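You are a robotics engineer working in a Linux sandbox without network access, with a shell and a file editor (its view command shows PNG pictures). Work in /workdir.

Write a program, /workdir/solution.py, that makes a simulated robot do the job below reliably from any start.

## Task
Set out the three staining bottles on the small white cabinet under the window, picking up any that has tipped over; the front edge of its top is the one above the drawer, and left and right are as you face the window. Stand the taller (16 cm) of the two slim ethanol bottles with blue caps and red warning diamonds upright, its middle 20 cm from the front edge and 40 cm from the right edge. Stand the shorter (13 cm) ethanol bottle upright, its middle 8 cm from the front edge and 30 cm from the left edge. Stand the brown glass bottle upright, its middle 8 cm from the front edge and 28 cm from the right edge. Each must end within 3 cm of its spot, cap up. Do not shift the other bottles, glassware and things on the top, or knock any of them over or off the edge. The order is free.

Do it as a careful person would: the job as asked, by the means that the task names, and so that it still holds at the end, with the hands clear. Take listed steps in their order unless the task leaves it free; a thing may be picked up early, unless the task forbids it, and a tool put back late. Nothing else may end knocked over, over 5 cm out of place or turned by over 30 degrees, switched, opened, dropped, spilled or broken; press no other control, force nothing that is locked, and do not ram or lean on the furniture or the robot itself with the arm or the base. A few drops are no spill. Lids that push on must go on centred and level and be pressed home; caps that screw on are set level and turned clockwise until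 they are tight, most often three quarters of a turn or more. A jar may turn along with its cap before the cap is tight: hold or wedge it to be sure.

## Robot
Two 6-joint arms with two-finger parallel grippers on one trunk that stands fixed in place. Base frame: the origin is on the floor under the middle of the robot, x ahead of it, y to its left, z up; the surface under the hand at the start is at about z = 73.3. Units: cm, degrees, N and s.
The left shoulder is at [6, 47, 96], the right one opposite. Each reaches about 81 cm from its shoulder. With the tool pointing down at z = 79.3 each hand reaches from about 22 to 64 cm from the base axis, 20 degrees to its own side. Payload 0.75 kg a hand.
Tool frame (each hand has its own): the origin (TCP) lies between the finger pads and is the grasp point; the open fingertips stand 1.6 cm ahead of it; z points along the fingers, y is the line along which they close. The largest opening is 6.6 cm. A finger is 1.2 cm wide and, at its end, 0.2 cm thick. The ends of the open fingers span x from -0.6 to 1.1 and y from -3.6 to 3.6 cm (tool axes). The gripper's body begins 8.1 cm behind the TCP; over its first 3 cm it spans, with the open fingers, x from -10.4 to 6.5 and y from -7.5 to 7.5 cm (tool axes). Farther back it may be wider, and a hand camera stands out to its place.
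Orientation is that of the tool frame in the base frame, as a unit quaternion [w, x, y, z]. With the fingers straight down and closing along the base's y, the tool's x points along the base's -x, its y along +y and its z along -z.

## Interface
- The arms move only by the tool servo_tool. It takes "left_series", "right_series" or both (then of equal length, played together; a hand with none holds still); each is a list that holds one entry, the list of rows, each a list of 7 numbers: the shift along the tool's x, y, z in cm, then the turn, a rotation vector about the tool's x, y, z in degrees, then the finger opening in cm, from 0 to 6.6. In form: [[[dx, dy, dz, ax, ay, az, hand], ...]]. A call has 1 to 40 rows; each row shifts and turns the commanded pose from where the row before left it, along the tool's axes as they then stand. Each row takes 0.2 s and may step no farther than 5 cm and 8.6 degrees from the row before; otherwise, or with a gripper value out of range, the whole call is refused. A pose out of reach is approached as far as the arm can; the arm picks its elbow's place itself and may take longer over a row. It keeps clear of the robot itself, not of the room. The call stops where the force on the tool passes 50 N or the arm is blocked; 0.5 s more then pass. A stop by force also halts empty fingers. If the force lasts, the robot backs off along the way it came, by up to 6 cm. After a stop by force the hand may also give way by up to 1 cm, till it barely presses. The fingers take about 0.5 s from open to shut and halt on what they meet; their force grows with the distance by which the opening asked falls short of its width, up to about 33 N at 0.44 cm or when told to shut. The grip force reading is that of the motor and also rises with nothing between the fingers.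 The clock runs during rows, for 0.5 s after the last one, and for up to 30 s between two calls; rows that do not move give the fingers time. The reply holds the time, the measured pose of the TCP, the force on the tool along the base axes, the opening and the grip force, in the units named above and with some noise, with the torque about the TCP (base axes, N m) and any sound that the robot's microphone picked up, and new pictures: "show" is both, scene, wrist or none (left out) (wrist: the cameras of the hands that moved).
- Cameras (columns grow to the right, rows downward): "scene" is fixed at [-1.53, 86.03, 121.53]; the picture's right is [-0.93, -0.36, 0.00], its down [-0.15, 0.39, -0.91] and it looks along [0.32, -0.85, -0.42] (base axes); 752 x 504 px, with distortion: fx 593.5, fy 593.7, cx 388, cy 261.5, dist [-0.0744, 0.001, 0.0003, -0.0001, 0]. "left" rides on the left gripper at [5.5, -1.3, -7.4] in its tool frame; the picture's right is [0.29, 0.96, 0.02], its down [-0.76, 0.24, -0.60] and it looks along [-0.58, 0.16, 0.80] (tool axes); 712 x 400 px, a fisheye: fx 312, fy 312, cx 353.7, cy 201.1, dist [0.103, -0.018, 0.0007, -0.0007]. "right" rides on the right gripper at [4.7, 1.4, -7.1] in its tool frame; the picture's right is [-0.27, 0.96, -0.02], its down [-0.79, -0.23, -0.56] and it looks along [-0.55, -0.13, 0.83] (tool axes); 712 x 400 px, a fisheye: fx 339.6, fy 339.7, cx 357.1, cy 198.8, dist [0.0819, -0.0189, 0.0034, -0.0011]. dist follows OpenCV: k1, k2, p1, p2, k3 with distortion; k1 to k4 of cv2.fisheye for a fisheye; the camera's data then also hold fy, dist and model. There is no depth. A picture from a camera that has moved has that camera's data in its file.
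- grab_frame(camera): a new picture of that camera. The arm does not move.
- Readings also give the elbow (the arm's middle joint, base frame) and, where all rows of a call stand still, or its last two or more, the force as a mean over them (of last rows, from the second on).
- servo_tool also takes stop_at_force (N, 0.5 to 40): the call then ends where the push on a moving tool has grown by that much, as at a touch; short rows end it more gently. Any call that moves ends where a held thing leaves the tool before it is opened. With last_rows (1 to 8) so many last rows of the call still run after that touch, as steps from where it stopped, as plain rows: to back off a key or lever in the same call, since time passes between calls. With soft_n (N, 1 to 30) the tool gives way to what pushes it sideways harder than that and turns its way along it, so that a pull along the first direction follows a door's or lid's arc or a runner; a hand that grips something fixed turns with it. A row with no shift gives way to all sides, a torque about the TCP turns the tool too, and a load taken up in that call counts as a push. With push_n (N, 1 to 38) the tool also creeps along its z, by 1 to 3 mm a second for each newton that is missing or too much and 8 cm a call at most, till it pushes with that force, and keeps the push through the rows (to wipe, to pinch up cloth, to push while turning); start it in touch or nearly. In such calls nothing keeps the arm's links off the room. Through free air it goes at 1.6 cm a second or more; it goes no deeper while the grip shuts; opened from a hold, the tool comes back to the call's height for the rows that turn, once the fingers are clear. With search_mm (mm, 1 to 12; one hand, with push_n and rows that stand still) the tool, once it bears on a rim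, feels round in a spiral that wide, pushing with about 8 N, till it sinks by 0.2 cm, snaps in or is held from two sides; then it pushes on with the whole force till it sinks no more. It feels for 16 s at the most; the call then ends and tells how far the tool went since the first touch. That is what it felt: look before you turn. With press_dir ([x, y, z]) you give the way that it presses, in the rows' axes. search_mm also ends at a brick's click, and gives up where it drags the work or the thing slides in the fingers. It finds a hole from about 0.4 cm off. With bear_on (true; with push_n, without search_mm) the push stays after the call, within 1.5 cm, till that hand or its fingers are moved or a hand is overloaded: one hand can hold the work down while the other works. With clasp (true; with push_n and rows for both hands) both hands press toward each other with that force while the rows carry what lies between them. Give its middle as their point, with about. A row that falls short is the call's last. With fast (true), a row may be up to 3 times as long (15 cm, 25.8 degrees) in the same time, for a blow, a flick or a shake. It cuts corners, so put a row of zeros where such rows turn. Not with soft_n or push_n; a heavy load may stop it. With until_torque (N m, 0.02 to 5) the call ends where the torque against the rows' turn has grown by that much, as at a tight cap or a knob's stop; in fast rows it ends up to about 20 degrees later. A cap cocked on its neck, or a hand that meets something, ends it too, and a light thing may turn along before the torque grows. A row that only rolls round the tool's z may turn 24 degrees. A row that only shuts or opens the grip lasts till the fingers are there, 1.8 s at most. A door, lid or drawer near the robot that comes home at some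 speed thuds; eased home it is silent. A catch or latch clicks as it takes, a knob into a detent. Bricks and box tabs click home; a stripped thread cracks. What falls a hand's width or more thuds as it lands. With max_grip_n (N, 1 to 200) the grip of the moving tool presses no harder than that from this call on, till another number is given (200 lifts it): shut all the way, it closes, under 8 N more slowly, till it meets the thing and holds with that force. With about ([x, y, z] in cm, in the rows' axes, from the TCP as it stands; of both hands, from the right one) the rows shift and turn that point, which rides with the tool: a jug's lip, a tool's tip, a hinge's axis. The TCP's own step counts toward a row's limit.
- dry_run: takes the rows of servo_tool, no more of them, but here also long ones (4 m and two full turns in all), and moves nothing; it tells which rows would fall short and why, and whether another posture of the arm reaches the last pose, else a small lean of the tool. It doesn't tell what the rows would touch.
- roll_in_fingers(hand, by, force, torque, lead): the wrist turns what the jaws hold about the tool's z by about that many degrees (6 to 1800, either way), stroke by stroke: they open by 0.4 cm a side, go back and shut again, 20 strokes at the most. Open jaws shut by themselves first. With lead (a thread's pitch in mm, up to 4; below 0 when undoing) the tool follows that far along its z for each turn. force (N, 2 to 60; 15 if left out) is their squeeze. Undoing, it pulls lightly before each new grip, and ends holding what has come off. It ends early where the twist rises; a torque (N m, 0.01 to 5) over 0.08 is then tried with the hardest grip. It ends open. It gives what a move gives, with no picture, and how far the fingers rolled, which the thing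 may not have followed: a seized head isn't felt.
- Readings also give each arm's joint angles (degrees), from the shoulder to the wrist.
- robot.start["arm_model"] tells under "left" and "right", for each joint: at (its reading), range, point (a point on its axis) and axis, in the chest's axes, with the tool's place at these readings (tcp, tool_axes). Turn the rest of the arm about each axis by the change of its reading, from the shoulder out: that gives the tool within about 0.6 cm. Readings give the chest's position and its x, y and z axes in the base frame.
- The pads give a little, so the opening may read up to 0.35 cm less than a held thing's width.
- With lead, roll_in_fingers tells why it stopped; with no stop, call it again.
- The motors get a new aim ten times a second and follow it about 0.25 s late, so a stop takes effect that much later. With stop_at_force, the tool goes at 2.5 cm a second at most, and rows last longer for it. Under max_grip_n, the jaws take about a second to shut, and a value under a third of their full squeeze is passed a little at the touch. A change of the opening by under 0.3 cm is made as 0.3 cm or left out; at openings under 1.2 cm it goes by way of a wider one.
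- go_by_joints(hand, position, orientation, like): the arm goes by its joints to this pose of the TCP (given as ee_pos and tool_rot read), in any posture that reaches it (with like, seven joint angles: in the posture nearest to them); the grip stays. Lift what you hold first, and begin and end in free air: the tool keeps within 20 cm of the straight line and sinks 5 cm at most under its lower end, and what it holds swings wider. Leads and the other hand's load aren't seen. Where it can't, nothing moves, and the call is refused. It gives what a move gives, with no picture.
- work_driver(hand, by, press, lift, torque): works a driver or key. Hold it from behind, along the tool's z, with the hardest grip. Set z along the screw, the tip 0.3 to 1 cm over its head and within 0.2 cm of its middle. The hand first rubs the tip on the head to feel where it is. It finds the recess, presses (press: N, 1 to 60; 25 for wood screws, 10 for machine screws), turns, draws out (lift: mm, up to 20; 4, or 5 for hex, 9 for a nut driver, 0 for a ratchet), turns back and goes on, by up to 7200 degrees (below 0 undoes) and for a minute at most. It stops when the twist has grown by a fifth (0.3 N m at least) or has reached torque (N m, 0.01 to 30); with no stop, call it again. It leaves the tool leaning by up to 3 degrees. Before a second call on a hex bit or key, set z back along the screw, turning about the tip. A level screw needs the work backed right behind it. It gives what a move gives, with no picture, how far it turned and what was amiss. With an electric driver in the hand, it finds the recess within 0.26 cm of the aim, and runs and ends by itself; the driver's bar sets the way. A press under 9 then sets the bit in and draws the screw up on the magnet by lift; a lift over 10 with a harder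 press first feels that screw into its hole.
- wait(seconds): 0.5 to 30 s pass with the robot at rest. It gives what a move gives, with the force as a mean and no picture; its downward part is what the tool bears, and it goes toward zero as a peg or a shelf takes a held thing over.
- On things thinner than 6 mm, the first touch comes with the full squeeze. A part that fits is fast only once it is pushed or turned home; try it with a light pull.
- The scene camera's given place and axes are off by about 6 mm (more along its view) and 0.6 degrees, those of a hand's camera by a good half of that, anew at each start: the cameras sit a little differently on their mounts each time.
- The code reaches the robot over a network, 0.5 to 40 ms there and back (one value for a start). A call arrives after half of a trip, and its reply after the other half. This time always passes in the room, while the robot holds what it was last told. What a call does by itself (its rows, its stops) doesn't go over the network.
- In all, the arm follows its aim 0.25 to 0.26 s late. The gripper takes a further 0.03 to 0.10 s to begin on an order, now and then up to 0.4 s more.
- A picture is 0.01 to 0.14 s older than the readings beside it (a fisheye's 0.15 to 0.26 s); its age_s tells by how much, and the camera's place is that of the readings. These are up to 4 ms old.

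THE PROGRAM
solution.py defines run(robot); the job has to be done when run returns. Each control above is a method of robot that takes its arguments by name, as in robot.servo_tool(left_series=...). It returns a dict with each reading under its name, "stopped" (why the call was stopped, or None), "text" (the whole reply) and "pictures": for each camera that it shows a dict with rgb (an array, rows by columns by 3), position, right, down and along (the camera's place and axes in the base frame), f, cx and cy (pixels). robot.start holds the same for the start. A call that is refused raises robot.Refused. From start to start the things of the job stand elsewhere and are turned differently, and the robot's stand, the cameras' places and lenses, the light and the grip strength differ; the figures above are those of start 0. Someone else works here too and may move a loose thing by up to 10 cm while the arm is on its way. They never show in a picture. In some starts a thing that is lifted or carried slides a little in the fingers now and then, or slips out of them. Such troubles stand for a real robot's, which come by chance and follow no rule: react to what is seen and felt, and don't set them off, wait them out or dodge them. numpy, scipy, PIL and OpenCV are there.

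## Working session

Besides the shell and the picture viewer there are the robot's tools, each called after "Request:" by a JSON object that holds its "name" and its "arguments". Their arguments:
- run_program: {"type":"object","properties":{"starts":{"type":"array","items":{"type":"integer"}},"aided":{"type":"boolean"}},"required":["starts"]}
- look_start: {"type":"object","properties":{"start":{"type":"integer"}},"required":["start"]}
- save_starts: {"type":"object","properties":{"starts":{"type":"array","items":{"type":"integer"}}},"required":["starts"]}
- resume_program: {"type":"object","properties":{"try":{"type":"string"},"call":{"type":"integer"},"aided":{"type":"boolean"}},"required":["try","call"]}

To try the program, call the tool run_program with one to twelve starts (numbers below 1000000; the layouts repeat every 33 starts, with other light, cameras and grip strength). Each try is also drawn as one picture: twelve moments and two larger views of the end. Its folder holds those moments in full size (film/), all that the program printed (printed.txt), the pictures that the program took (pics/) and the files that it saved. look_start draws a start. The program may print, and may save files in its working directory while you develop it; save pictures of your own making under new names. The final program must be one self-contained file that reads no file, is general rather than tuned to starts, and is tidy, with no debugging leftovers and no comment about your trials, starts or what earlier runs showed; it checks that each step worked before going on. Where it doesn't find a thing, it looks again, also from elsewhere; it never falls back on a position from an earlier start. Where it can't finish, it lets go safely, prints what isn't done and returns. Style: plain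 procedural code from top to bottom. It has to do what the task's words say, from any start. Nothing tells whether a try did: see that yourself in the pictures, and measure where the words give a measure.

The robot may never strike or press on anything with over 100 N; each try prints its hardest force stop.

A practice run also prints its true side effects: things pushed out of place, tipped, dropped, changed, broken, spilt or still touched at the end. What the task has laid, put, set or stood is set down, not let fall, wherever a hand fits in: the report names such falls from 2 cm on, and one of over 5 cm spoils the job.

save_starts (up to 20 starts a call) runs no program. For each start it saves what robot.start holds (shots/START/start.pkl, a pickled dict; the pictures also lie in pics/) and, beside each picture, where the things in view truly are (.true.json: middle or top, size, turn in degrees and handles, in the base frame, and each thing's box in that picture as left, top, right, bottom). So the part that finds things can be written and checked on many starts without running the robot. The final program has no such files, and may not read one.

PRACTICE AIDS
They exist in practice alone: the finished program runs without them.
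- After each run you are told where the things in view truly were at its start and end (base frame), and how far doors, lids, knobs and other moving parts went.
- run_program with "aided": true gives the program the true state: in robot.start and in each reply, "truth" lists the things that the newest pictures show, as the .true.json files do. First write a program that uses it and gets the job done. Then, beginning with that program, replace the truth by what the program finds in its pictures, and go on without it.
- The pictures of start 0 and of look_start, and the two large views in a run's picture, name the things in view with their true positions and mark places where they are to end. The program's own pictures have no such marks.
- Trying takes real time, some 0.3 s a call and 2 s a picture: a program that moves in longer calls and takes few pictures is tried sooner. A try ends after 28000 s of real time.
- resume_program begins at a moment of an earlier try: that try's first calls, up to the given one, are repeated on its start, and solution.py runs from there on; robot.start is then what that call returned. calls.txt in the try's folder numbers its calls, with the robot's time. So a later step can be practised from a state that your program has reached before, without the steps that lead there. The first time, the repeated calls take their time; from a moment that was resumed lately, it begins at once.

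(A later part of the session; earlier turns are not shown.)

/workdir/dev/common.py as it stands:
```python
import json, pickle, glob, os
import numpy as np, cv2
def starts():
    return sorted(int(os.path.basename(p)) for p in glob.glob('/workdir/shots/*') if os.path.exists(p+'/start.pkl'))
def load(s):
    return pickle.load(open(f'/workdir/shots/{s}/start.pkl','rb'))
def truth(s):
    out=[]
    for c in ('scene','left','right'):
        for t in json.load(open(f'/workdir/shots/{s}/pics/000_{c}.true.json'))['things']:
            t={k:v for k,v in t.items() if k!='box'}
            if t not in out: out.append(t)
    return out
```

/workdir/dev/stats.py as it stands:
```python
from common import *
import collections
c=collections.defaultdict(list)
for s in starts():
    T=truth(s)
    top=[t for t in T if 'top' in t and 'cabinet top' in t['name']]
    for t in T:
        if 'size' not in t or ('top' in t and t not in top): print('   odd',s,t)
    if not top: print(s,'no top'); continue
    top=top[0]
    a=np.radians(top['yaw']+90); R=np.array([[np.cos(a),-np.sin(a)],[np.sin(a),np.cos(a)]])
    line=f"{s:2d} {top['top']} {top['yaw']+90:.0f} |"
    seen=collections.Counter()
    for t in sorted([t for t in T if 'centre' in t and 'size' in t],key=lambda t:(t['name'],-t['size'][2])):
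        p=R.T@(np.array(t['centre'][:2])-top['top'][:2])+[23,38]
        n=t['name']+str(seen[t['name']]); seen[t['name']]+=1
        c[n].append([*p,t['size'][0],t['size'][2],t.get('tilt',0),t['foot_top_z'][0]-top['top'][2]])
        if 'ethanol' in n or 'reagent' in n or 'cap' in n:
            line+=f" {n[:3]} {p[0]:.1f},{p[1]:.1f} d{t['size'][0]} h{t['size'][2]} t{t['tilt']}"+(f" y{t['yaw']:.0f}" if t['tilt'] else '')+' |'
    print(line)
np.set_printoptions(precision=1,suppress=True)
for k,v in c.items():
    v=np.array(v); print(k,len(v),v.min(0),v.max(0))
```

View /workdir/view/scene12.jpg

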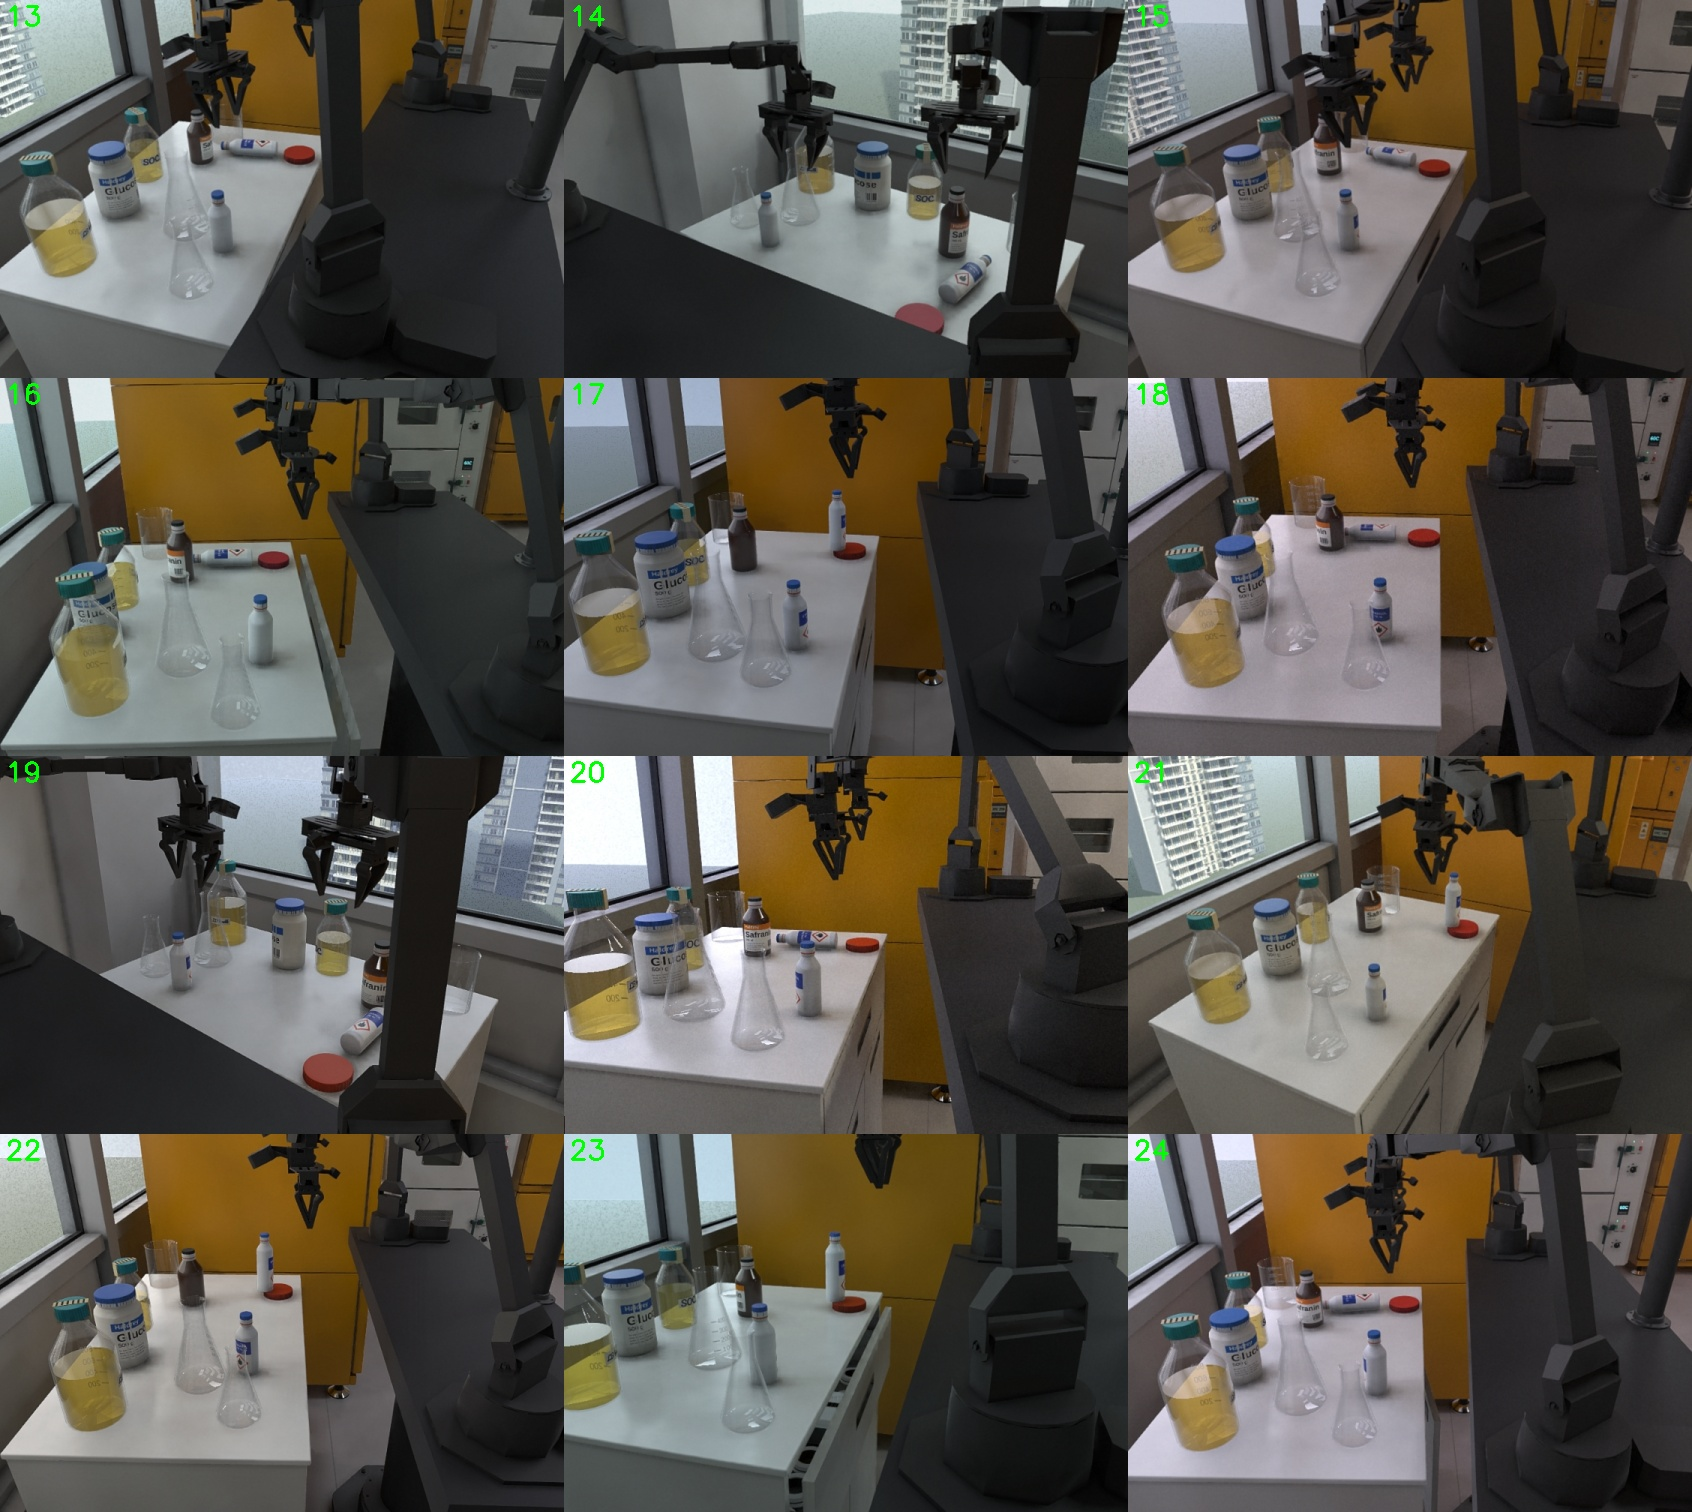

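Request:
{"name": "save_starts", "arguments": {"starts": [33,34,35,36,37,38,39,40,41,42,43,44,45,46,47,48,49,50,51,52]}}

```text
shots/33: start.pkl, pics/000_scene.true.json, pics/000_right.true.json, pics/000_left.true.json
shots/34: start.pkl, pics/000_scene.true.json, pics/000_right.true.json, pics/000_left.true.json
shots/35: start.pkl, pics/000_scene.true.json, pics/000_right.true.json, pics/000_left.true.json
shots/36: start.pkl, pics/000_scene.true.json, pics/000_right.true.json, pics/000_left.true.json
shots/37: start.pkl, pics/000_scene.true.json, pics/000_right.true.json, pics/000_left.true.json
shots/38: start.pkl, pics/000_scene.true.json, pics/000_right.true.json, pics/000_left.true.json
shots/39: start.pkl, pics/000_scene.true.json, pics/000_right.true.json, pics/000_left.true.json
shots/40: start.pkl, pics/000_scene.true.json, pics/000_right.true.json, pics/000_left.true.json
shots/41: start.pkl, pics/000_scene.true.json, pics/000_right.true.json, pics/000_left.true.json
shots/42: start.pkl, pics/000_scene.true.json, pics/000_right.true.json, pics/000_left.true.json
shots/43: start.pkl, pics/000_scene.true.json, pics/000_right.true.json, pics/000_left.true.json
shots/44: start.pkl, pics/000_scene.true.json, pics/000_right.true.json, pics/000_left.true.json
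shots/45: start.pkl, pics/000_scene.true.json, pics/000_right.true.json, pics/000_left.true.json
shots/46: start.pkl, pics/000_scene.true.json, pics/000_right.true.json, pics/000_left.true.json
shots/47: start.pkl, pics/000_scene.true.json, pics/000_right.true.json, pics/000_left.true.json
shots/48: start.pkl, pics/000_scene.true.json, pics/000_right.true.json, pics/000_left.true.json
shots/49: start.pkl, pics/000_scene.true.json, pics/000_right.true.json, pics/000_left.true.json
shots/50: start.pkl, pics/000_scene.true.json, pics/000_right.true.json, pics/000_left.true.json
shots/51: start.pkl, pics/000_scene.true.json, pics/000_right.true.json, pics/000_left.true.json
shots/52: start.pkl, pics/000_scene.true.json, pics/000_right.true.json, pics/000_left.true.json
```

```bash
cd /workdir/dev; python3 stats.py | grep -v odd | sed -n '33,80p' | cut -c1-170; python3 -c "
from common import *
ims=[]
for s in (5,9,11,14):
    r=[]
    for c in ('right','left'):
        im=load(s)['pictures'][c]['rgb'][:,:,::-1].copy()
        cv2.putText(im,str(s),(5,25),0,0.9,(0,255,0),2)
        r.append(im)
    ims.append(np.hstack(r))
cv2.imwrite('../view/a.jpg',np.vstack(ims))
"
```

```text
33 [53.0, 6.0, 73.3] 6 | eth 17.8,14.8 d4.4 h16.1 t90 y-84 | eth 9.5,56.3 d4.4 h13.1 t0 | pow 3.4,14.2 d8.5 h1.8 t0 | rea 28.5,21.0 d6.6 h15.5 t0 |
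34 [53.7, 3.1, 72.8] 0 | eth 16.5,15.2 d4.2 h15.4 t90 y-87 | eth 6.1,57.9 d4.2 h12.5 t0 | pow 3.4,13.4 d8.5 h1.8 t0 | rea 26.6,20.4 d6.3 h16.2 t0 |
35 [56.2, 7.8, 72.2] 6 | eth 17.9,13.0 d4.7 h17.1 t90 y-89 | eth 10.0,56.8 d4.7 h13.9 t0 | pow 3.2,15.0 d8.5 h1.8 t0 | rea 27.1,25.3 d6.2 h15.2 t0 |
36 [57.7, -7.6, 73.1] -5 | eth 17.8,9.7 d4.6 h16.9 t90 y83 | eth 7.1,58.4 d4.6 h13.7 t0 | pow 3.2,14.6 d8.5 h1.8 t0 | rea 27.6,21.3 d6.1 h14.3 t0 |
37 [57.7, 0.2, 73.8] -3 | eth 6.7,14.6 d4.3 h15.6 t0 | eth 8.5,56.8 d4.3 h12.6 t0 | pow 3.7,13.7 d8.5 h1.8 t0 | rea 26.5,17.1 d6.5 h14.6 t0 |
38 [57.8, -0.2, 73.7] -2 | eth 7.5,13.5 d4.2 h15.3 t0 | eth 10.1,56.2 d4.2 h12.4 t0 | pow 4.1,14.8 d8.5 h1.8 t0 | rea 29.8,19.1 d6.4 h14.8 t0 |
39 [59.4, -0.2, 74.1] -4 | eth 19.7,13.8 d4.6 h16.8 t90 y-94 | eth 10.1,54.4 d4.6 h13.7 t0 | pow 3.1,13.8 d8.5 h1.8 t0 | rea 27.6,23.3 d6.7 h15.9 t0 |
40 [55.0, 3.3, 73.5] -1 | eth 7.7,14.7 d4.7 h17.2 t0 | eth 8.6,53.6 d4.7 h14.0 t0 | pow 4.2,15.0 d8.5 h1.8 t0 | rea 27.0,20.9 d7.1 h14.6 t0 |
41 [52.3, 3.2, 72.8] -1 | eth 16.2,15.8 d4.7 h17.0 t90 y-79 | eth 8.0,55.8 d4.7 h13.8 t0 | pow 3.4,13.0 d8.5 h1.8 t0 | rea 28.7,22.2 d6.8 h15.2 t0 |
42 [53.1, 0.7, 73.4] -3 | eth 16.3,18.3 d4.4 h15.8 t90 y-75 | eth 9.1,58.0 d4.4 h12.9 t0 | pow 2.7,12.8 d8.5 h1.8 t0 | rea 29.2,20.6 d6.5 h14.6 t0 |
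43 [56.0, 5.4, 72.5] 1 | eth 7.5,13.5 d4.1 h15.0 t0 | eth 9.2,56.9 d4.1 h12.2 t0 | pow 3.7,14.4 d8.5 h1.8 t0 | rea 29.7,22.5 d6.2 h14.2 t0 |
44 [50.7, 6.7, 72.4] 6 | eth 16.3,17.5 d4.7 h17.1 t90 y-62 | eth 6.8,55.5 d4.7 h13.9 t0 | pow 3.8,13.3 d8.5 h1.8 t0 | rea 28.9,19.6 d6.4 h15.0 t0 |
45 [59.3, -0.6, 72.3] -1 | eth 17.9,11.4 d4.7 h17.3 t90 y-91 | eth 9.5,54.5 d4.7 h14.0 t0 | pow 2.5,14.0 d8.5 h1.8 t0 | rea 25.1,22.4 d7.1 h15.4 t0 |
46 [51.0, 12.1, 74.0] 7 | eth 16.9,21.7 d4.4 h15.8 t90 y104 | eth 9.0,56.0 d4.4 h12.9 t0 | pow 3.2,13.9 d8.5 h1.8 t0 | rea 28.7,21.9 d6.5 h14.2 t0 |
47 [50.9, -4.9, 73.7] -5 | eth 17.4,9.3 d4.3 h15.5 t90 y83 | eth 6.9,56.2 d4.3 h12.6 t0 | pow 2.5,14.6 d8.5 h1.8 t0 | rea 27.6,20.9 d6.2 h15.4 t0 |
48 [52.4, 4.6, 73.4] 2 | eth 16.4,12.5 d4.1 h15.1 t90 y-98 | eth 9.8,55.3 d4.1 h12.3 t0 | pow 3.1,15.2 d8.5 h1.8 t0 | rea 30.3,23.7 d6.9 h16.2 t0 |
49 [56.6, 0.3, 73.3] 1 | eth 18.1,14.5 d4.5 h16.3 t90 y-88 | eth 8.4,58.0 d4.5 h13.2 t0 | pow 3.5,13.6 d8.5 h1.8 t0 | rea 28.5,22.2 d6.3 h15.5 t0 |
50 no top
51 [52.7, 2.1, 73.8] -1 | eth 17.3,14.3 d4.1 h15.0 t90 y-91 | eth 8.4,56.8 d4.1 h12.2 t0 | pow 2.6,13.9 d8.5 h1.8 t0 | rea 25.5,18.7 d7.0 h13.9 t0 |
52 [51.6, 2.3, 74.0] 3 | eth 17.9,13.0 d4.5 h16.4 t90 y-92 | eth 8.7,57.5 d4.5 h13.3 t0 | pow 3.3,14.5 d8.5 h1.8 t0 | rea 29.7,18.6 d7.0 h14.5 t0 |
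conical flask0 50 [18.4 49.3 10.5 18.3  0.  -0.1] [26.4 61.9 10.5 18.3  0.   0. ]
conical flask1 50 [ 5.9 67.8  8.4 14.5  0.  -0.1] [16.5 73.1  8.4 14.5  0.   0. ]
ethanol bottle0 50 [ 6.7  9.2  4.1 14.9  0.  -1. ] [21.  21.7  4.8 17.3 90.   1.8]
ethanol bottle1 50 [ 5.3 53.   4.1 12.1  0.  -0.1] [10.6 58.5  4.8 14.1  0.   0. ]
media bottle0 37 [35.7 33.7  8.6 18.   0.  -0.1] [40.2 68.2 10.8 22.6  0.   0. ]
media bottle1 22 [37.7 34.   8.6 18.   0.  -0.1] [40.  36.3  8.6 18.   0.   0. ]
powder jar0 32 [34.2 45.6  8.4 14.3  0.  -0.1] [37.1 49.8  9.7 16.6  0.   0. ]
powder jar cap0 50 [-0.8 12.6  8.5  1.8  0.  -0.1] [ 4.5 15.3  8.5  1.8  0.   0. ]
reagent bottle0 50 [25.1 17.1  6.1 13.9  0.  -0.1] [30.3 25.9  7.1 16.2  0.   0. ]
glass beaker0 42 [26.8  3.9  9.8 12.7  0.  -0.1] [39.6 12.2  9.8 12.7  0.   0. ]
tip box0 4 [  0.8  38.4  12.    6.4   0.  -19.8] [  2.9  38.5  12.    6.4   0.  -19.8]
wrapped label tape roll0 3 [ -1.4  24.6   6.4   1.8   0.  -19.8] [  1.6  51.3   6.8   1.9 180.  -19.8]
wrapped label tape roll1 1 [  1.6  13.8   6.8   1.9 180.  -19.8] [  1.6  13.8   6.8   1.9 180.  -19.8]
wrapped label tape roll2 1 [ 10.3  15.5   6.8   1.9   0.  -19.8] [ 10.3  15.5   6.8   1.9   0.  -19.8]
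```

View /workdir/view/a.jpg

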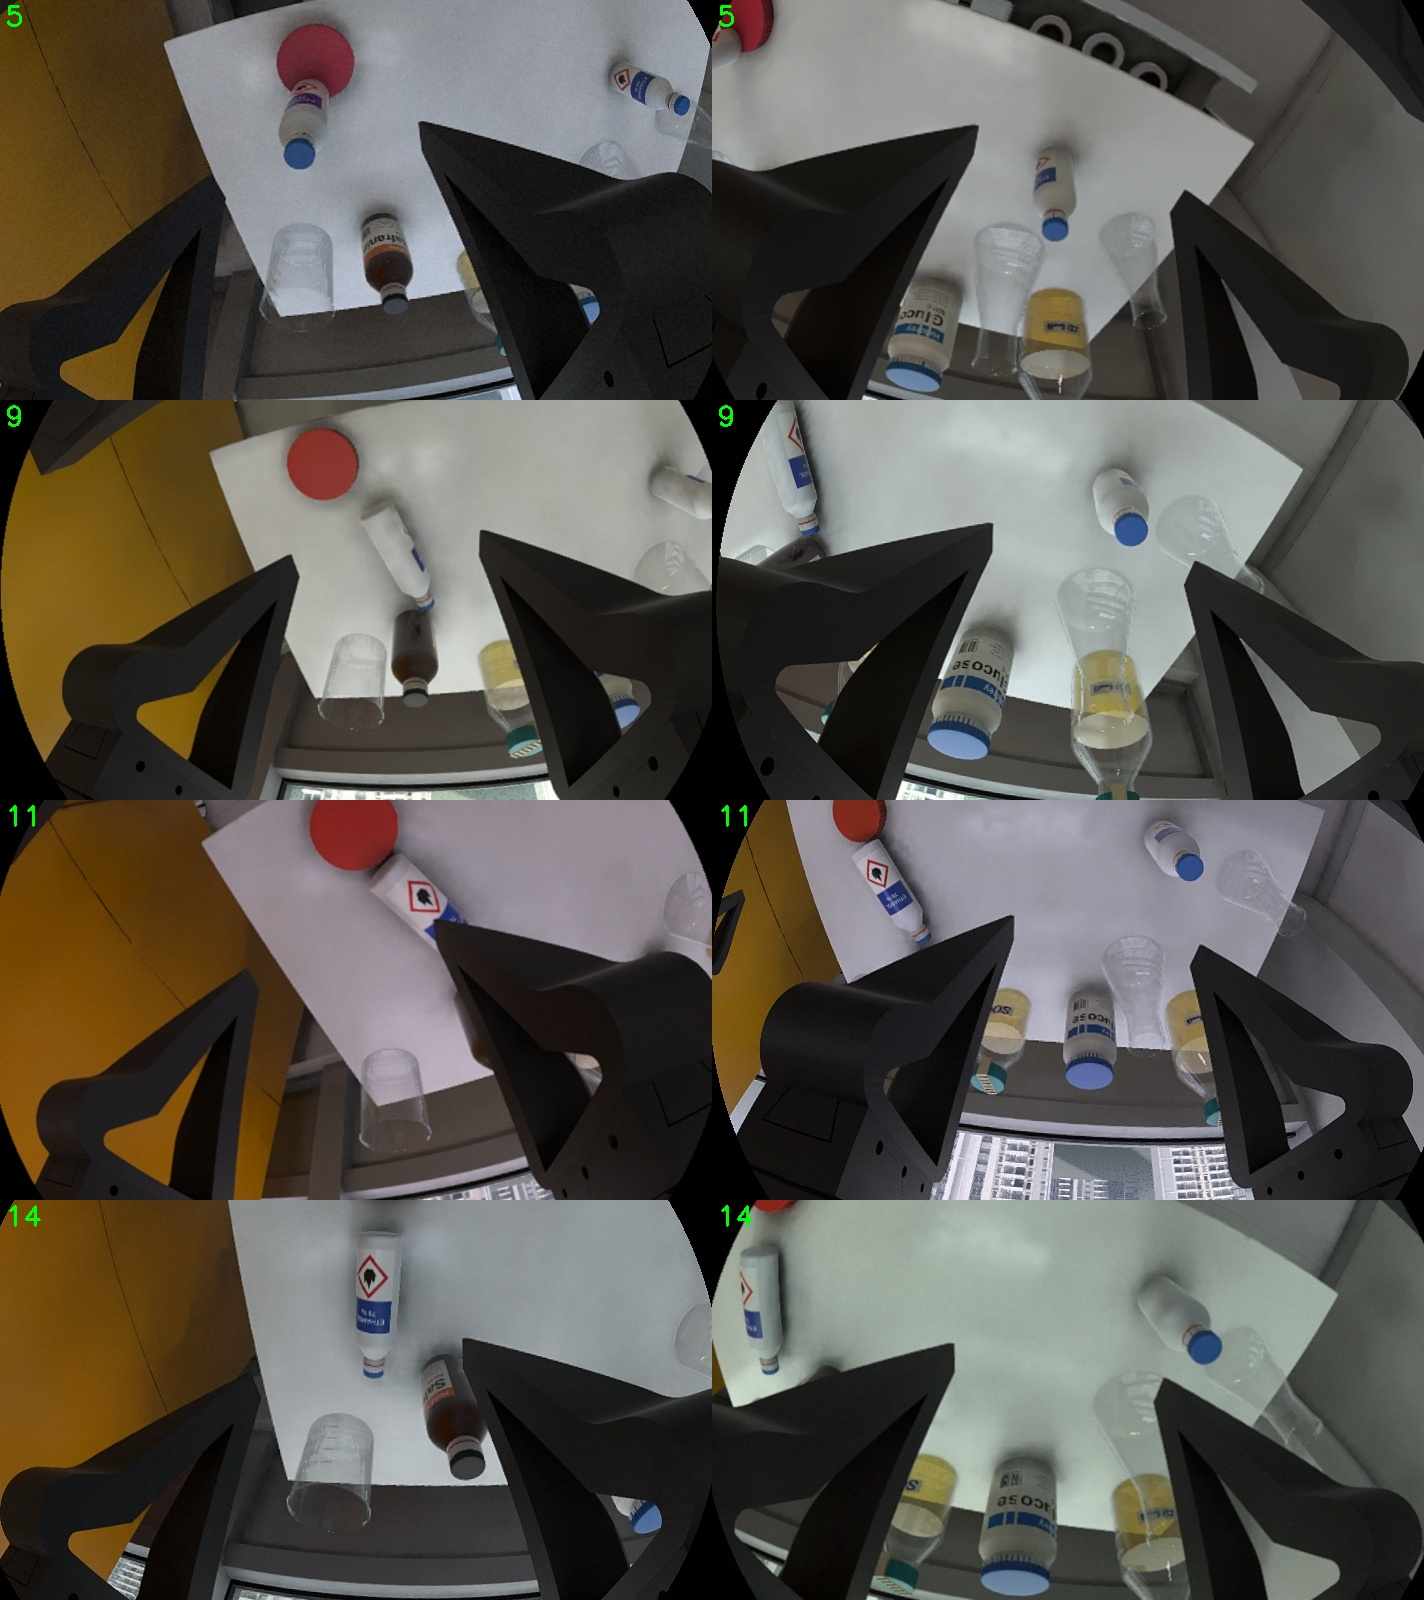

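```bash
cd /workdir
cat > solution.py <<'EOF'
import pickle, time
import numpy as np
from scipy.spatial.transform import Rotation as Rot
DOWN=np.array([[-1.,0,0],[0,1,0],[0,0,-1]])
def pose(r,h):
    q=r[h+'_tool_rot']; return np.array(r[h+'_ee_pos']),Rot.from_quat([*q[1:],q[0]]).as_matrix()
def ori(yaw=0,pitch=0,spin=0):
    return Rot.from_euler('z',yaw,degrees=True).as_matrix()@Rot.from_euler('y',-pitch,degrees=True).as_matrix()@DOWN@Rot.from_euler('z',spin,degrees=True).as_matrix()
def rows(p0,R0,p1,R1,w,step=3,ang=7):
    rv=Rot.from_matrix(R0.T@R1).as_rotvec(degrees=True)
    n=int(max(1,np.ceil(np.linalg.norm(p1-p0)/step),np.ceil(np.linalg.norm(rv)/ang)))
    out=[];R=R0
    for i in range(n):
        out.append([*map(float,R.T@(p1-p0)/n),*map(float,rv/n),w]); R=R@Rot.from_rotvec(rv/n,degrees=True).as_matrix()
    return out
def run(robot):
    np.set_printoptions(precision=2,suppress=True,linewidth=200)
    log=[robot.start]
    print(robot.start.get('truth'))
    cmd={h:pose(robot.start,h) for h in ('left','right')}
    def go(h,p,R,w=6.6,show='wrist'):
        p=np.array(p,float)
        rr=rows(*cmd[h],p,R,w)+[[0,0,0,0,0,0,w]]*2
        kw={h+'_series':[rr]}
        if show: kw['show']=show
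        r=robot.servo_tool(**kw); cmd[h]=(p,R)
        q,Q=pose(r,h)
        print(h,r['clock'],p,'err',q-p,Rot.from_matrix(Q@R.T).as_rotvec(degrees=True),r[h+'_wrist_force'],r[h+'_joint angles'],r[h+'_width'],r['stopped'])
        r['cmd']=(h,p,R); log.append(r)
        return r
    h='right'
    r=go(h,[38,-20,108],ori())
    print(r['text'])
    for i in range(3): go(h,[38,-20,108],ori(),show=None)
    g=robot.grab_frame(camera='right'); print(g.keys(), g['text'])
    d=robot.dry_run(right_series=[[[0,0,-60,0,0,0,6.6]]]); print(d)
    for p,R,w in [([45,-20,108],ori(0,-20),6.6),([50,-15,108],ori(0,-30),6.6),([50,-15,108],ori(0,-30),0),([50,-15,108],ori(0,-30),3),([35,-20,98],ori(),6.6),([50,-15,98],ori(),6.6),([38,-6,90],ori(),6.6),([38,-6,100],ori(45,0),6.6),([38,-6,100],ori(45,45),6.6),([42,-4,100],ori(45,90),6.6),([42,-4,88],ori(45,85),6.6),([42,-4,100],ori(45,45),6.6),([40,-20,105],ori(0,0),6.6),([40,-20,105],ori(90,0),6.6),([50,-20,105],ori(178,0),6.6),([40,-20,105],ori(90,0),6.6),([30,-35,108],ori(0,0),6.6)]:
        go(h,p,R,w,'both')
    h='left'
    for p,R,w in [([38,20,108],ori(),6.6),([45,20,108],ori(0,-20),6.6),([50,15,108],ori(0,-30),6.6),([45,0,108],ori(0,-20),6.6),([35,20,98],ori(),6.6),([35,10,92],ori(),6.6),([45,5,100],ori(-45),6.6),([40,15,105],ori(-90),6.6)]:
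        go(h,p,R,w,'both')
    pickle.dump(log,open('log.pkl','wb'))
EOF
```

```text
(no output)
```

Request:
{"name": "run_program", "arguments": {"starts": [0,33], "aided": true}}

```text
start 0: the program ran to its end; ended at 59 s after 31 calls; force stops 0; side effects: none; picture: runs/004_start0/film.png
truly, at the start (base frame, cm): ethanol bottle middle [49.9, -18.5, 75.6], turned -84.0 degrees; window cabinet top top [53.0, 6.0, 73.3], turned -84.0 degrees; ethanol bottle middle [37.7, 22.8, 79.9], turned -72.0 degrees; reagent bottle middle [60.2, -10.3, 81.1], turned 64.0 degrees; powder jar cap middle [36.1, -19.7, 74.2], turned -39.0 degrees; conical flask middle [50.4, 18.2, 82.5], turned -56.0 degrees; conical flask middle [37.1, 34.5, 80.6], turned -84.0 degrees; powder jar middle [65.8, 18.3, 81.5], turned -99.0 degrees; media bottle middle [69.9, 4.0, 82.3], turned -115.0 degrees; media bottle middle [62.9, 37.1, 84.7], turned -64.0 degrees
truly, at the end (base frame, cm): ethanol bottle middle [49.9, -18.5, 75.6], turned -84.0 degrees; window cabinet top top [53.0, 6.0, 73.3], turned -84.0 degrees; ethanol bottle middle [37.7, 22.8, 79.9], turned -72.0 degrees; reagent bottle middle [60.2, -10.3, 81.1], turned 64.0 degrees; conical flask middle [37.1, 34.5, 80.6], turned -84.0 degrees; conical flask middle [50.4, 18.2, 82.5], turned -56.0 degrees; media bottle middle [62.9, 37.1, 84.7], turned -64.0 degrees; powder jar cap middle [36.1, -19.7, 74.2], turned -39.0 degrees; powder jar middle [65.8, 18.3, 81.5], turned -99.0 degrees
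truly, parts that move: window cabinet drawer slides from 0 (shut) to 380 (open) mm: 0 at the start, 0 to 0 on the way, 0 at the end
6.9, 0.0, 88.0, -12.1, 69.7, 16.1] 6.59 None
right 21.8 [ 38.  -6. 100.] err [-3.8  -4.75 -3.21] [ -0.24 -13.46  -0.41] [7.2, 12.9, -2.4] [60.2, 0.5, 0.0, 125.7, -86.8, 18.9, 88.7] 6.59 None
right 24.2 [ 42.  -4. 100.] err [-4.35 -4.92 -1.44] [  0.32 -13.5   -0.46] [-7.3, -8.2, 7.8] [53.5, 21.0, 0.0, 132.0, -171.6, 72.9, 166.7] 6.59 None
right 25.9 [42. -4. 88.] err [-1.44 -4.73 -1.12] [  0.29 -13.57  -0.02] [-5.7, -6.7, 9.9] [49.7, 41.9, 0.0, 124.1, -175.3, 80.8, 169.5] 6.59 None
right 28.3 [ 42.  -4. 100.] err [-4.15 -5.16 -3.07] [ -0.99 -12.43  -0.29] [1.0, -0.7, -7.4] [56.0, 5.7, 0.0, 117.8, -74.7, 15.7, 73.8] 6.59 None
right 31.0 [ 40. -20. 105.] err [-5.44 -4.86 -3.49] [ -0.34 -12.52   0.23] [-0.4, 0.5, -10.0] [42.5, -4.9, 0.0, 105.2, -9.1, 70.9, 44.5] 6.59 None
right 34.6 [ 40. -20. 105.] err [-5.4  -4.89 -3.3 ] [ -0.16 -12.5   -0.32] [-0.5, 0.6, -9.3] [42.5, -4.9, 0.0, 104.9, -9.1, 71.2, -44.9] 6.59 None
right 38.1 [ 50. -20. 105.] err [-5.89 -4.98  0.11] [  0.91 -13.45  -0.42] [-15.1, -9.3, -7.5] [33.0, 7.7, 0.0, 83.1, -6.7, 77.5, -143.8] 6.59 None
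right 41.7 [ 40. -20. 105.] err [-4.98 -4.81 -2.81] [ -0.08 -12.75   0.08] [11.9, 9.1, 3.8] [42.1, -4.6, 0.0, 103.6, -9.1, 71.8, -45.9] 6.59 None
right 45.2 [ 30. -35. 108.] err [-5.52 -4.54 -4.83] [  0.8  -13.67   0.23] [9.9, 5.0, 4.8] [27.4, -39.5, 0.0, 130.2, -5.6, 76.8, 27.8] 6.59 None
left 47.0 [ 38.  20. 108.] err [-0.08 -0.27 -1.23] [1.03 1.15 0.23] [0.4, -1.5, -6.5] [40.5, 13.2, 0.0, 71.3, 0.0, 97.0, 40.6] 6.59 None
left 48.2 [ 45.  20. 108.] err [-1.49 -0.03  0.26] [-0.56 -3.56  0.1 ] [-21.7, 12.1, -13.5] [31.9, 37.6, 0.0, 30.4, 11.1, 125.3, 37.3] 6.59 None
left 49.0 [ 50.  15. 108.] err [-6.46  5.01  0.26] [ -0.52 -13.56   0.26] [-10.8, 5.3, -4.2] [31.8, 37.5, 0.0, 30.4, 11.1, 125.3, 37.3] 6.59 None
left 50.1 [ 45.   0. 108.] err [-3.56 13.53 -0.25] [-0.7  -7.71  0.01] [-11.7, 10.0, -4.9] [39.9, 44.5, 0.0, 17.5, 10.4, 126.6, 45.3] 6.59 None
left 53.0 [35. 20. 98.] err [-2.28 12.9  -2.39] [-0.57 -7.22  0.34] [10.5, -8.1, 1.4] [29.8, -11.1, 0.0, 122.8, -3.5, 61.8, 31.6] 6.59 None
left 54.7 [35. 10. 92.] err [-1.6  13.36 -1.95] [-0.46 -7.8   0.23] [-8.4, 9.5, -0.2] [43.5, 4.7, 0.0, 116.5, -6.2, 53.0, 47.3] 6.59 None
left 57.1 [ 45.   5. 100.] err [-2.7  13.02 -0.45] [-0.72 -8.02  0.2 ] [-14.2, 10.5, -6.4] [40.6, 16.8, 0.0, 80.3, -4.9, 76.4, -3.2] 6.59 None
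left 59.4 [ 40.  15. 105.] err [-2.95 12.98 -2.04] [-0.32 -7.29  0.32] [11.1, -9.5, 2.4] [33.6, -2.9, 0.0, 99.6, -4.0, 77.1, -55.5] 6.59 None

start 33: the program ran to its end; ended at 60 s after 31 calls; force stops 0; side effects: none; picture: runs/004_start33/film.png
truly, at the start (base frame, cm): ethanol bottle middle [50.3, -17.6, 75.6], turned -84.0 degrees; window cabinet top top [53.0, 6.0, 73.3], turned -84.0 degrees; ethanol bottle middle [37.7, 22.8, 79.9], turned -72.0 degrees; reagent bottle middle [60.2, -10.3, 81.1], turned 64.0 degrees; conical flask middle [50.4, 18.2, 82.5], turned -56.0 degrees; conical flask middle [37.1, 34.5, 80.6], turned -84.0 degrees; powder jar cap middle [36.0, -19.7, 74.2], turned -39.0 degrees; powder jar middle [65.8, 18.3, 81.5], turned -99.0 degrees; media bottle middle [62.9, 37.1, 84.7], turned -64.0 degrees; media bottle middle [69.9, 4.0, 82.3], turned -115.0 degrees; window cabinet drawer middle [43.4, 5.0, 57.6], slid to 0.0 (shut 0.0, open 38.0)
truly, at the end (base frame, cm): ethanol bottle middle [50.3, -17.6, 75.6], turned -84.0 degrees; window cabinet top top [53.0, 6.0, 73.3], turned -84.0 degrees; ethanol bottle middle [37.7, 22.8, 79.9], turned -72.0 degrees; reagent bottle middle [60.2, -10.3, 81.1], turned 64.0 degrees; conical flask middle [37.1, 34.5, 80.6], turned -84.0 degrees; conical flask middle [50.4, 18.2, 82.5], turned -56.0 degrees; media bottle middle [62.9, 37.1, 84.7], turned -64.0 degrees; powder jar cap middle [36.0, -19.7, 74.2], turned -39.0 degrees; powder jar middle [65.8, 18.3, 81.5], turned -99.0 degrees
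truly, parts that move: window cabinet drawer slides from 0 (shut) to 380 (open) mm: 0 at the start, 0 to 0 on the way, 0 at the end
.0, 0.0, 86.8, -11.5, 70.9, 14.9] 6.61 None
right 21.9 [ 38.  -6. 100.] err [-3.66 -4.72 -2.91] [ -0.68 -13.3   -0.15] [8.0, 14.2, -3.1] [59.9, 0.3, 0.0, 125.1, -83.2, 18.7, 84.5] 6.61 None
right 24.2 [ 42.  -4. 100.] err [-4.2  -4.88 -1.28] [  0.09 -13.59   0.13] [-7.9, -9.0, 7.3] [53.0, 20.6, 0.0, 131.8, -172.6, 72.2, 166.8] 6.61 None
right 26.0 [42. -4. 88.] err [-1.35 -4.6  -0.48] [  0.23 -13.42  -0.02] [-8.1, -7.9, 8.6] [49.8, 40.6, 0.0, 124.3, -175.1, 79.7, 169.4] 6.61 None
right 28.3 [ 42.  -4. 100.] err [-4.12 -4.98 -2.83] [ -1.09 -12.52   0.04] [1.3, -0.6, -7.7] [56.0, 5.7, 0.0, 117.1, -72.2, 15.8, 70.9] 6.61 None
right 31.1 [ 40. -20. 105.] err [-5.16 -4.71 -3.22] [ -0.69 -12.06   0.46] [-0.9, -0.2, -10.1] [42.4, -4.1, 0.0, 103.8, -9.0, 72.0, 44.0] 6.61 None
right 34.6 [ 40. -20. 105.] err [-5.16 -4.88 -2.91] [ -0.49 -12.17  -0.24] [4.4, 3.0, -5.5] [42.1, -4.5, 0.0, 103.6, -8.9, 72.3, -45.6] 6.61 None
right 38.2 [ 50. -20. 105.] err [-5.61 -4.95  0.21] [  0.68 -13.45  -0.42] [-15.2, -8.6, -9.0] [32.9, 8.2, 0.0, 82.2, -6.9, 78.0, -144.0] 6.61 None
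right 41.8 [ 40. -20. 105.] err [-4.91 -4.7  -2.74] [ -0.08 -12.59  -0.08] [12.4, 9.8, 4.4] [42.1, -4.3, 0.0, 103.1, -8.9, 72.1, -45.8] 6.61 None
right 45.3 [ 30. -35. 108.] err [-5.52 -4.74 -4.53] [  0.8  -13.44   0.34] [10.0, 6.0, 5.0] [26.7, -39.5, 0.0, 129.6, -5.3, 77.6, 26.8] 6.61 None
left 47.1 [ 38.  20. 108.] err [-0.25 -0.31 -1.33] [1.03 1.37 0.  ] [-1.4, 0.6, -8.8] [40.6, 13.1, 0.0, 71.6, 0.1, 97.1, 40.6] 6.61 None
left 48.2 [ 45.  20. 108.] err [-1.32  0.14 -0.02] [-0.25 -3.56 -0.07] [-23.0, 14.7, -14.2] [31.7, 37.8, 0.0, 30.5, 10.8, 125.2, 36.8] 6.61 None
left 49.0 [ 50.  15. 108.] err [-6.3   5.1  -0.03] [ -0.36 -13.45  -0.02] [-23.4, 14.9, -14.0] [31.7, 38.0, 0.0, 30.2, 10.9, 125.4, 36.8] 6.61 None
left 50.4 [ 45.   0. 108.] err [-3.81 12.85 -0.67] [-0.36 -8.41 -0.05] [-13.5, 12.6, -6.7] [40.9, 44.1, 0.0, 19.2, 9.6, 125.0, 45.8] 6.61 None
left 53.3 [35. 20. 98.] err [-2.41 12.53 -2.48] [-0.23 -7.57  0.11] [9.2, -7.3, 1.4] [31.0, -11.0, 0.0, 123.1, -4.2, 61.4, 32.8] 6.61 None
left 55.0 [35. 10. 92.] err [-1.64 12.85 -1.79] [-0.23 -8.26  0.11] [-8.0, 10.1, 0.5] [44.4, 5.1, 0.0, 115.7, -6.9, 53.4, 48.3] 6.61 None
left 57.4 [ 45.   5. 100.] err [-2.68 12.75 -0.49] [-0.42 -8.51  0.1 ] [-13.5, 11.1, -5.8] [41.1, 17.1, 0.0, 80.0, -5.4, 76.3, -2.9] 6.61 None
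left 59.8 [ 40.  15. 105.] err [-3.09 12.53 -1.94] [ 0.08 -8.19  0.08] [10.8, -9.5, 1.9] [34.8, -3.0, 0.0, 99.6, -4.8, 76.7, -54.4] 6.61 None
```

```bash
cd /workdir; ls runs/004_start0 | head; ls runs/004_start0/pics | head -8; sed -n 2,70p runs/004_start0/printed.txt | cut -c1-900 | head -60 | grep -v "^left"; head -5 runs/004_start0/calls.txt | cut -c1-200; df -h . | tail -1
```

```text
calls.txt
film
film.png
log.pkl
pics
printed.txt
solution.py
000_left.json
000_left.png
000_right.json
000_right.png
000_scene.json
000_scene.png
001_right.json
001_right.png
right 1.8 [ 38. -20. 108.] err [ 0.17  0.14 -1.24] [-1.15  1.49  0.  ] [-1.8, 0.8, -9.4] [40.1, 13.7, 0.0, 70.5, 0.1, 97.6, 40.0] 6.59 None
clock: 1.8
right_ee_pos: [38.17, -19.86, 106.76]
right_tool_rot: [-0.013, 0.0, 1.0, -0.01]
right_wrist_force: [-1.8, 0.8, -9.4]
right_mean force: [-0.86, -0.12, -8.89]
right_ft_torque: [0.12, -0.35, -0.05]
right_width: 6.59
right_finger_force: 0.0
right_joint angles: [40.1, 13.7, 0.0, 70.5, 0.1, 97.6, 40.0]
right_elbow: [15.89, -38.69, 123.71]
right joints allow a turn about the tool's z of: [130.0, -210.0]
chest position: [-0.01, -0.0, 96.01]
chest axes: [[1.0, 0.0, 0.0], [0.0, 1.0, 0.0], [0.0, 0.0, 1.0]]
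right 2.9 [ 38. -20. 108.] err [ 0.17  0.14 -1.24] [-1.15  1.49  0.  ] [-0.9, 0.3, -9.3] [40.1, 13.7, 0.0, 70.5, 0.1, 97.6, 40.0] 6.59 None
right 4.0 [ 38. -20. 108.] err [ 0.17  0.14 -1.24] [-1.15  1.49  0.  ] [-1.1, 0.2, -9.8] [40.1, 13.7, 0.0, 70.5, 0.1, 97.6, 40.0] 6.59 None
right 5.1 [ 38. -20. 108.] err [ 0.17  0.14 -1.23] [-1.15  1.49  0.  ] [-1.2, -1.3, -9.4] [40.1, 13.7, 0.0, 70.5, 0.1, 97.6, 40.0] 6.59 None
dict_keys(['stopped', 'text', 'taken', 'truth', 'pictures']) taken
{'stopped': None, 'text': 'right hand would fall short: row 1 (row 1: joint 5 at its end (1 is at the shoulder); short by 49.4 cm and 0.0 degrees; no clear posture reaches the last pose from here)', 'right hand would fall short': 'row 1 (row 1: joint 5 at its end (1 is at the shoulder); short by 49.4 cm and 0.0 degrees; no clear posture reaches the last pose from here)', 'truth': [{'name': 'ethanol bottle', 'centre': [49.9, -18.5, 75.6], 'size': [4.4, 4.4, 16.1], 'yaw': -84.0, 'tilt': 90, 'foot_top_z': [73.3, 77.8]}, {'name': 'window cabinet top', 'top': [53.0, 6.0, 73.3], 'size': [76.0, 46.0], 'yaw': -84.0}, {'name': 'ethanol bottle', 'centre': [37.7, 22.8, 79.9], 'size': [4.4, 4.4, 13.1], 'yaw': -72.0, 'tilt': 0, 'foot_top_z': [73.3, 86.4]}, {'name': 'reagent bottle', 'centre': [60.2, -10.3, 81.1], 'size': [6.6, 6.6, 15.5], 'yaw': 64.0, 'tilt': 0, 'foot_top_z': [73.3, 88.8]}, {'name': 
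right 6.3 [ 45. -20. 108.] err [-1.3  -0.14  0.15] [ 0.54 -3.67 -0.21] [-26.7, -15.5, -15.2] [31.6, 37.4, 0.0, 30.8, 11.0, 124.9, 36.9] 6.59 None
right 7.1 [ 50. -15. 108.] err [-6.26 -5.09  0.07] [  0.67 -13.67  -0.18] [-26.0, -15.4, -15.0] [31.6, 37.8, 0.0, 30.3, 11.1, 125.1, 36.9] 6.59 None
right 8.6 [ 50. -15. 108.] err [-6.24 -5.09  0.11] [  0.58 -13.56  -0.04] [-6.0, -3.1, -0.6] [31.6, 38.4, 0.0, 29.3, 11.2, 125.8, 36.9] 0.0 None
right 10.4 [ 50. -15. 108.] err [-6.32 -5.11  0.15] [  0.61 -13.2    0.07] [-7.0, -4.1, -3.5] [31.6, 38.4, 0.0, 29.2, 11.4, 126.1, 36.9] 3.0 None
right 12.8 [ 35. -20.  98.] err [-3.45 -4.68 -3.69] [  0.   -12.86  -0.11] [11.5, 11.3, -0.2] [46.6, -4.6, 0.0, 119.5, -11.2, 56.8, 52.1] 6.59 None
right 14.9 [ 50. -15.  98.] err [-4.09 -4.87  0.42] [  0.8  -13.55  -0.23] [-15.0, -10.2, -7.0] [37.3, 17.6, 0.0, 81.9, -8.1, 69.5, 39.6] 6.59 None
right 17.1 [38. -6. 90.] err [-1.31 -4.61 -1.64] [  1.03 -13.89  -0.23] [2.0, 3.0, 5.5] [54.3, 23.7, 0.0, 92.8, -13.0, 55.2, 61.2] 6.59 None
right 19.4 [ 38.  -6. 100.] err [-3.98 -5.05 -4.21] [ -1.21 -12.69  -0.39] [0.1, -0.6, -9.8] [57.0, 16.9, 0.0, 88.0, -12.1, 69.7, 16.1] 6.59 None
right 21.8 [ 38.  -6. 100.] err [-3.8  -4.75 -3.21] [ -0.24 -13.46  -0.41] [7.2, 12.9, -2.4] [60.2, 0.5, 0.0, 125.7, -86.8, 18.9, 88.7] 6.59 None
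right 24.2 [ 42.  -4. 100.] err [-4.35 -4.92 -1.44] [  0.32 -13.5   -0.46] [-7.3, -8.2, 7.8] [53.5, 21.0, 0.0, 132.0, -171.6, 72.9, 166.7] 6.59 None
right 25.9 [42. -4. 88.] err [-1.44 -4.73 -1.12] [  0.29 -13.57  -0.02] [-5.7, -6.7, 9.9] [49.7, 41.9, 0.0, 124.1, -175.3, 80.8, 169.5] 6.59 None
right 28.3 [ 42.  -4. 100.] err [-4.15 -5.16 -3.07] [ -0.99 -12.43  -0.29] [1.0, -0.7, -7.4] [56.0, 5.7, 0.0, 117.8, -74.7, 15.7, 73.8] 6.59 None
right 31.0 [ 40. -20. 105.] err [-5.44 -4.86 -3.49] [ -0.34 -12.52   0.23] [-0.4, 0.5, -10.0] [42.5, -4.9, 0.0, 105.2, -9.1, 70.9, 44.5] 6.59 None
right 34.6 [ 40. -20. 105.] err [-5.4  -4.89 -3.3 ] [ -0.16 -12.5   -0.32] [-0.5, 0.6, -9.3] [42.5, -4.9, 0.0, 104.9, -9.1, 71.2, -44.9] 6.59 None
right 38.1 [ 50. -20. 105.] err [-5.89 -4.98  0.11] [  0.91 -13.45  -0.42] [-15.1, -9.3, -7.5] [33.0, 7.7, 0.0, 83.1, -6.7, 77.5, -143.8] 6.59 None
right 41.7 [ 40. -20. 105.] err [-4.98 -4.81 -2.81] [ -0.08 -12.75   0.08] [11.9, 9.1, 3.8] [42.1, -4.6, 0.0, 103.6, -9.1, 71.8, -45.9] 6.59 None
right 45.2 [ 30. -35. 108.] err [-5.52 -4.54 -4.83] [  0.8  -13.67   0.23] [9.9, 5.0, 4.8] [27.4, -39.5, 0.0, 130.2, -5.6, 76.8, 27.8] 6.59 None
1 1.8 s servo_tool
2 2.9 s servo_tool
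3 4.0 s servo_tool
4 5.1 s servo_tool
5 5.2 s grab_frame
/dev/vda        252G  1.7G   80G   3% /
```

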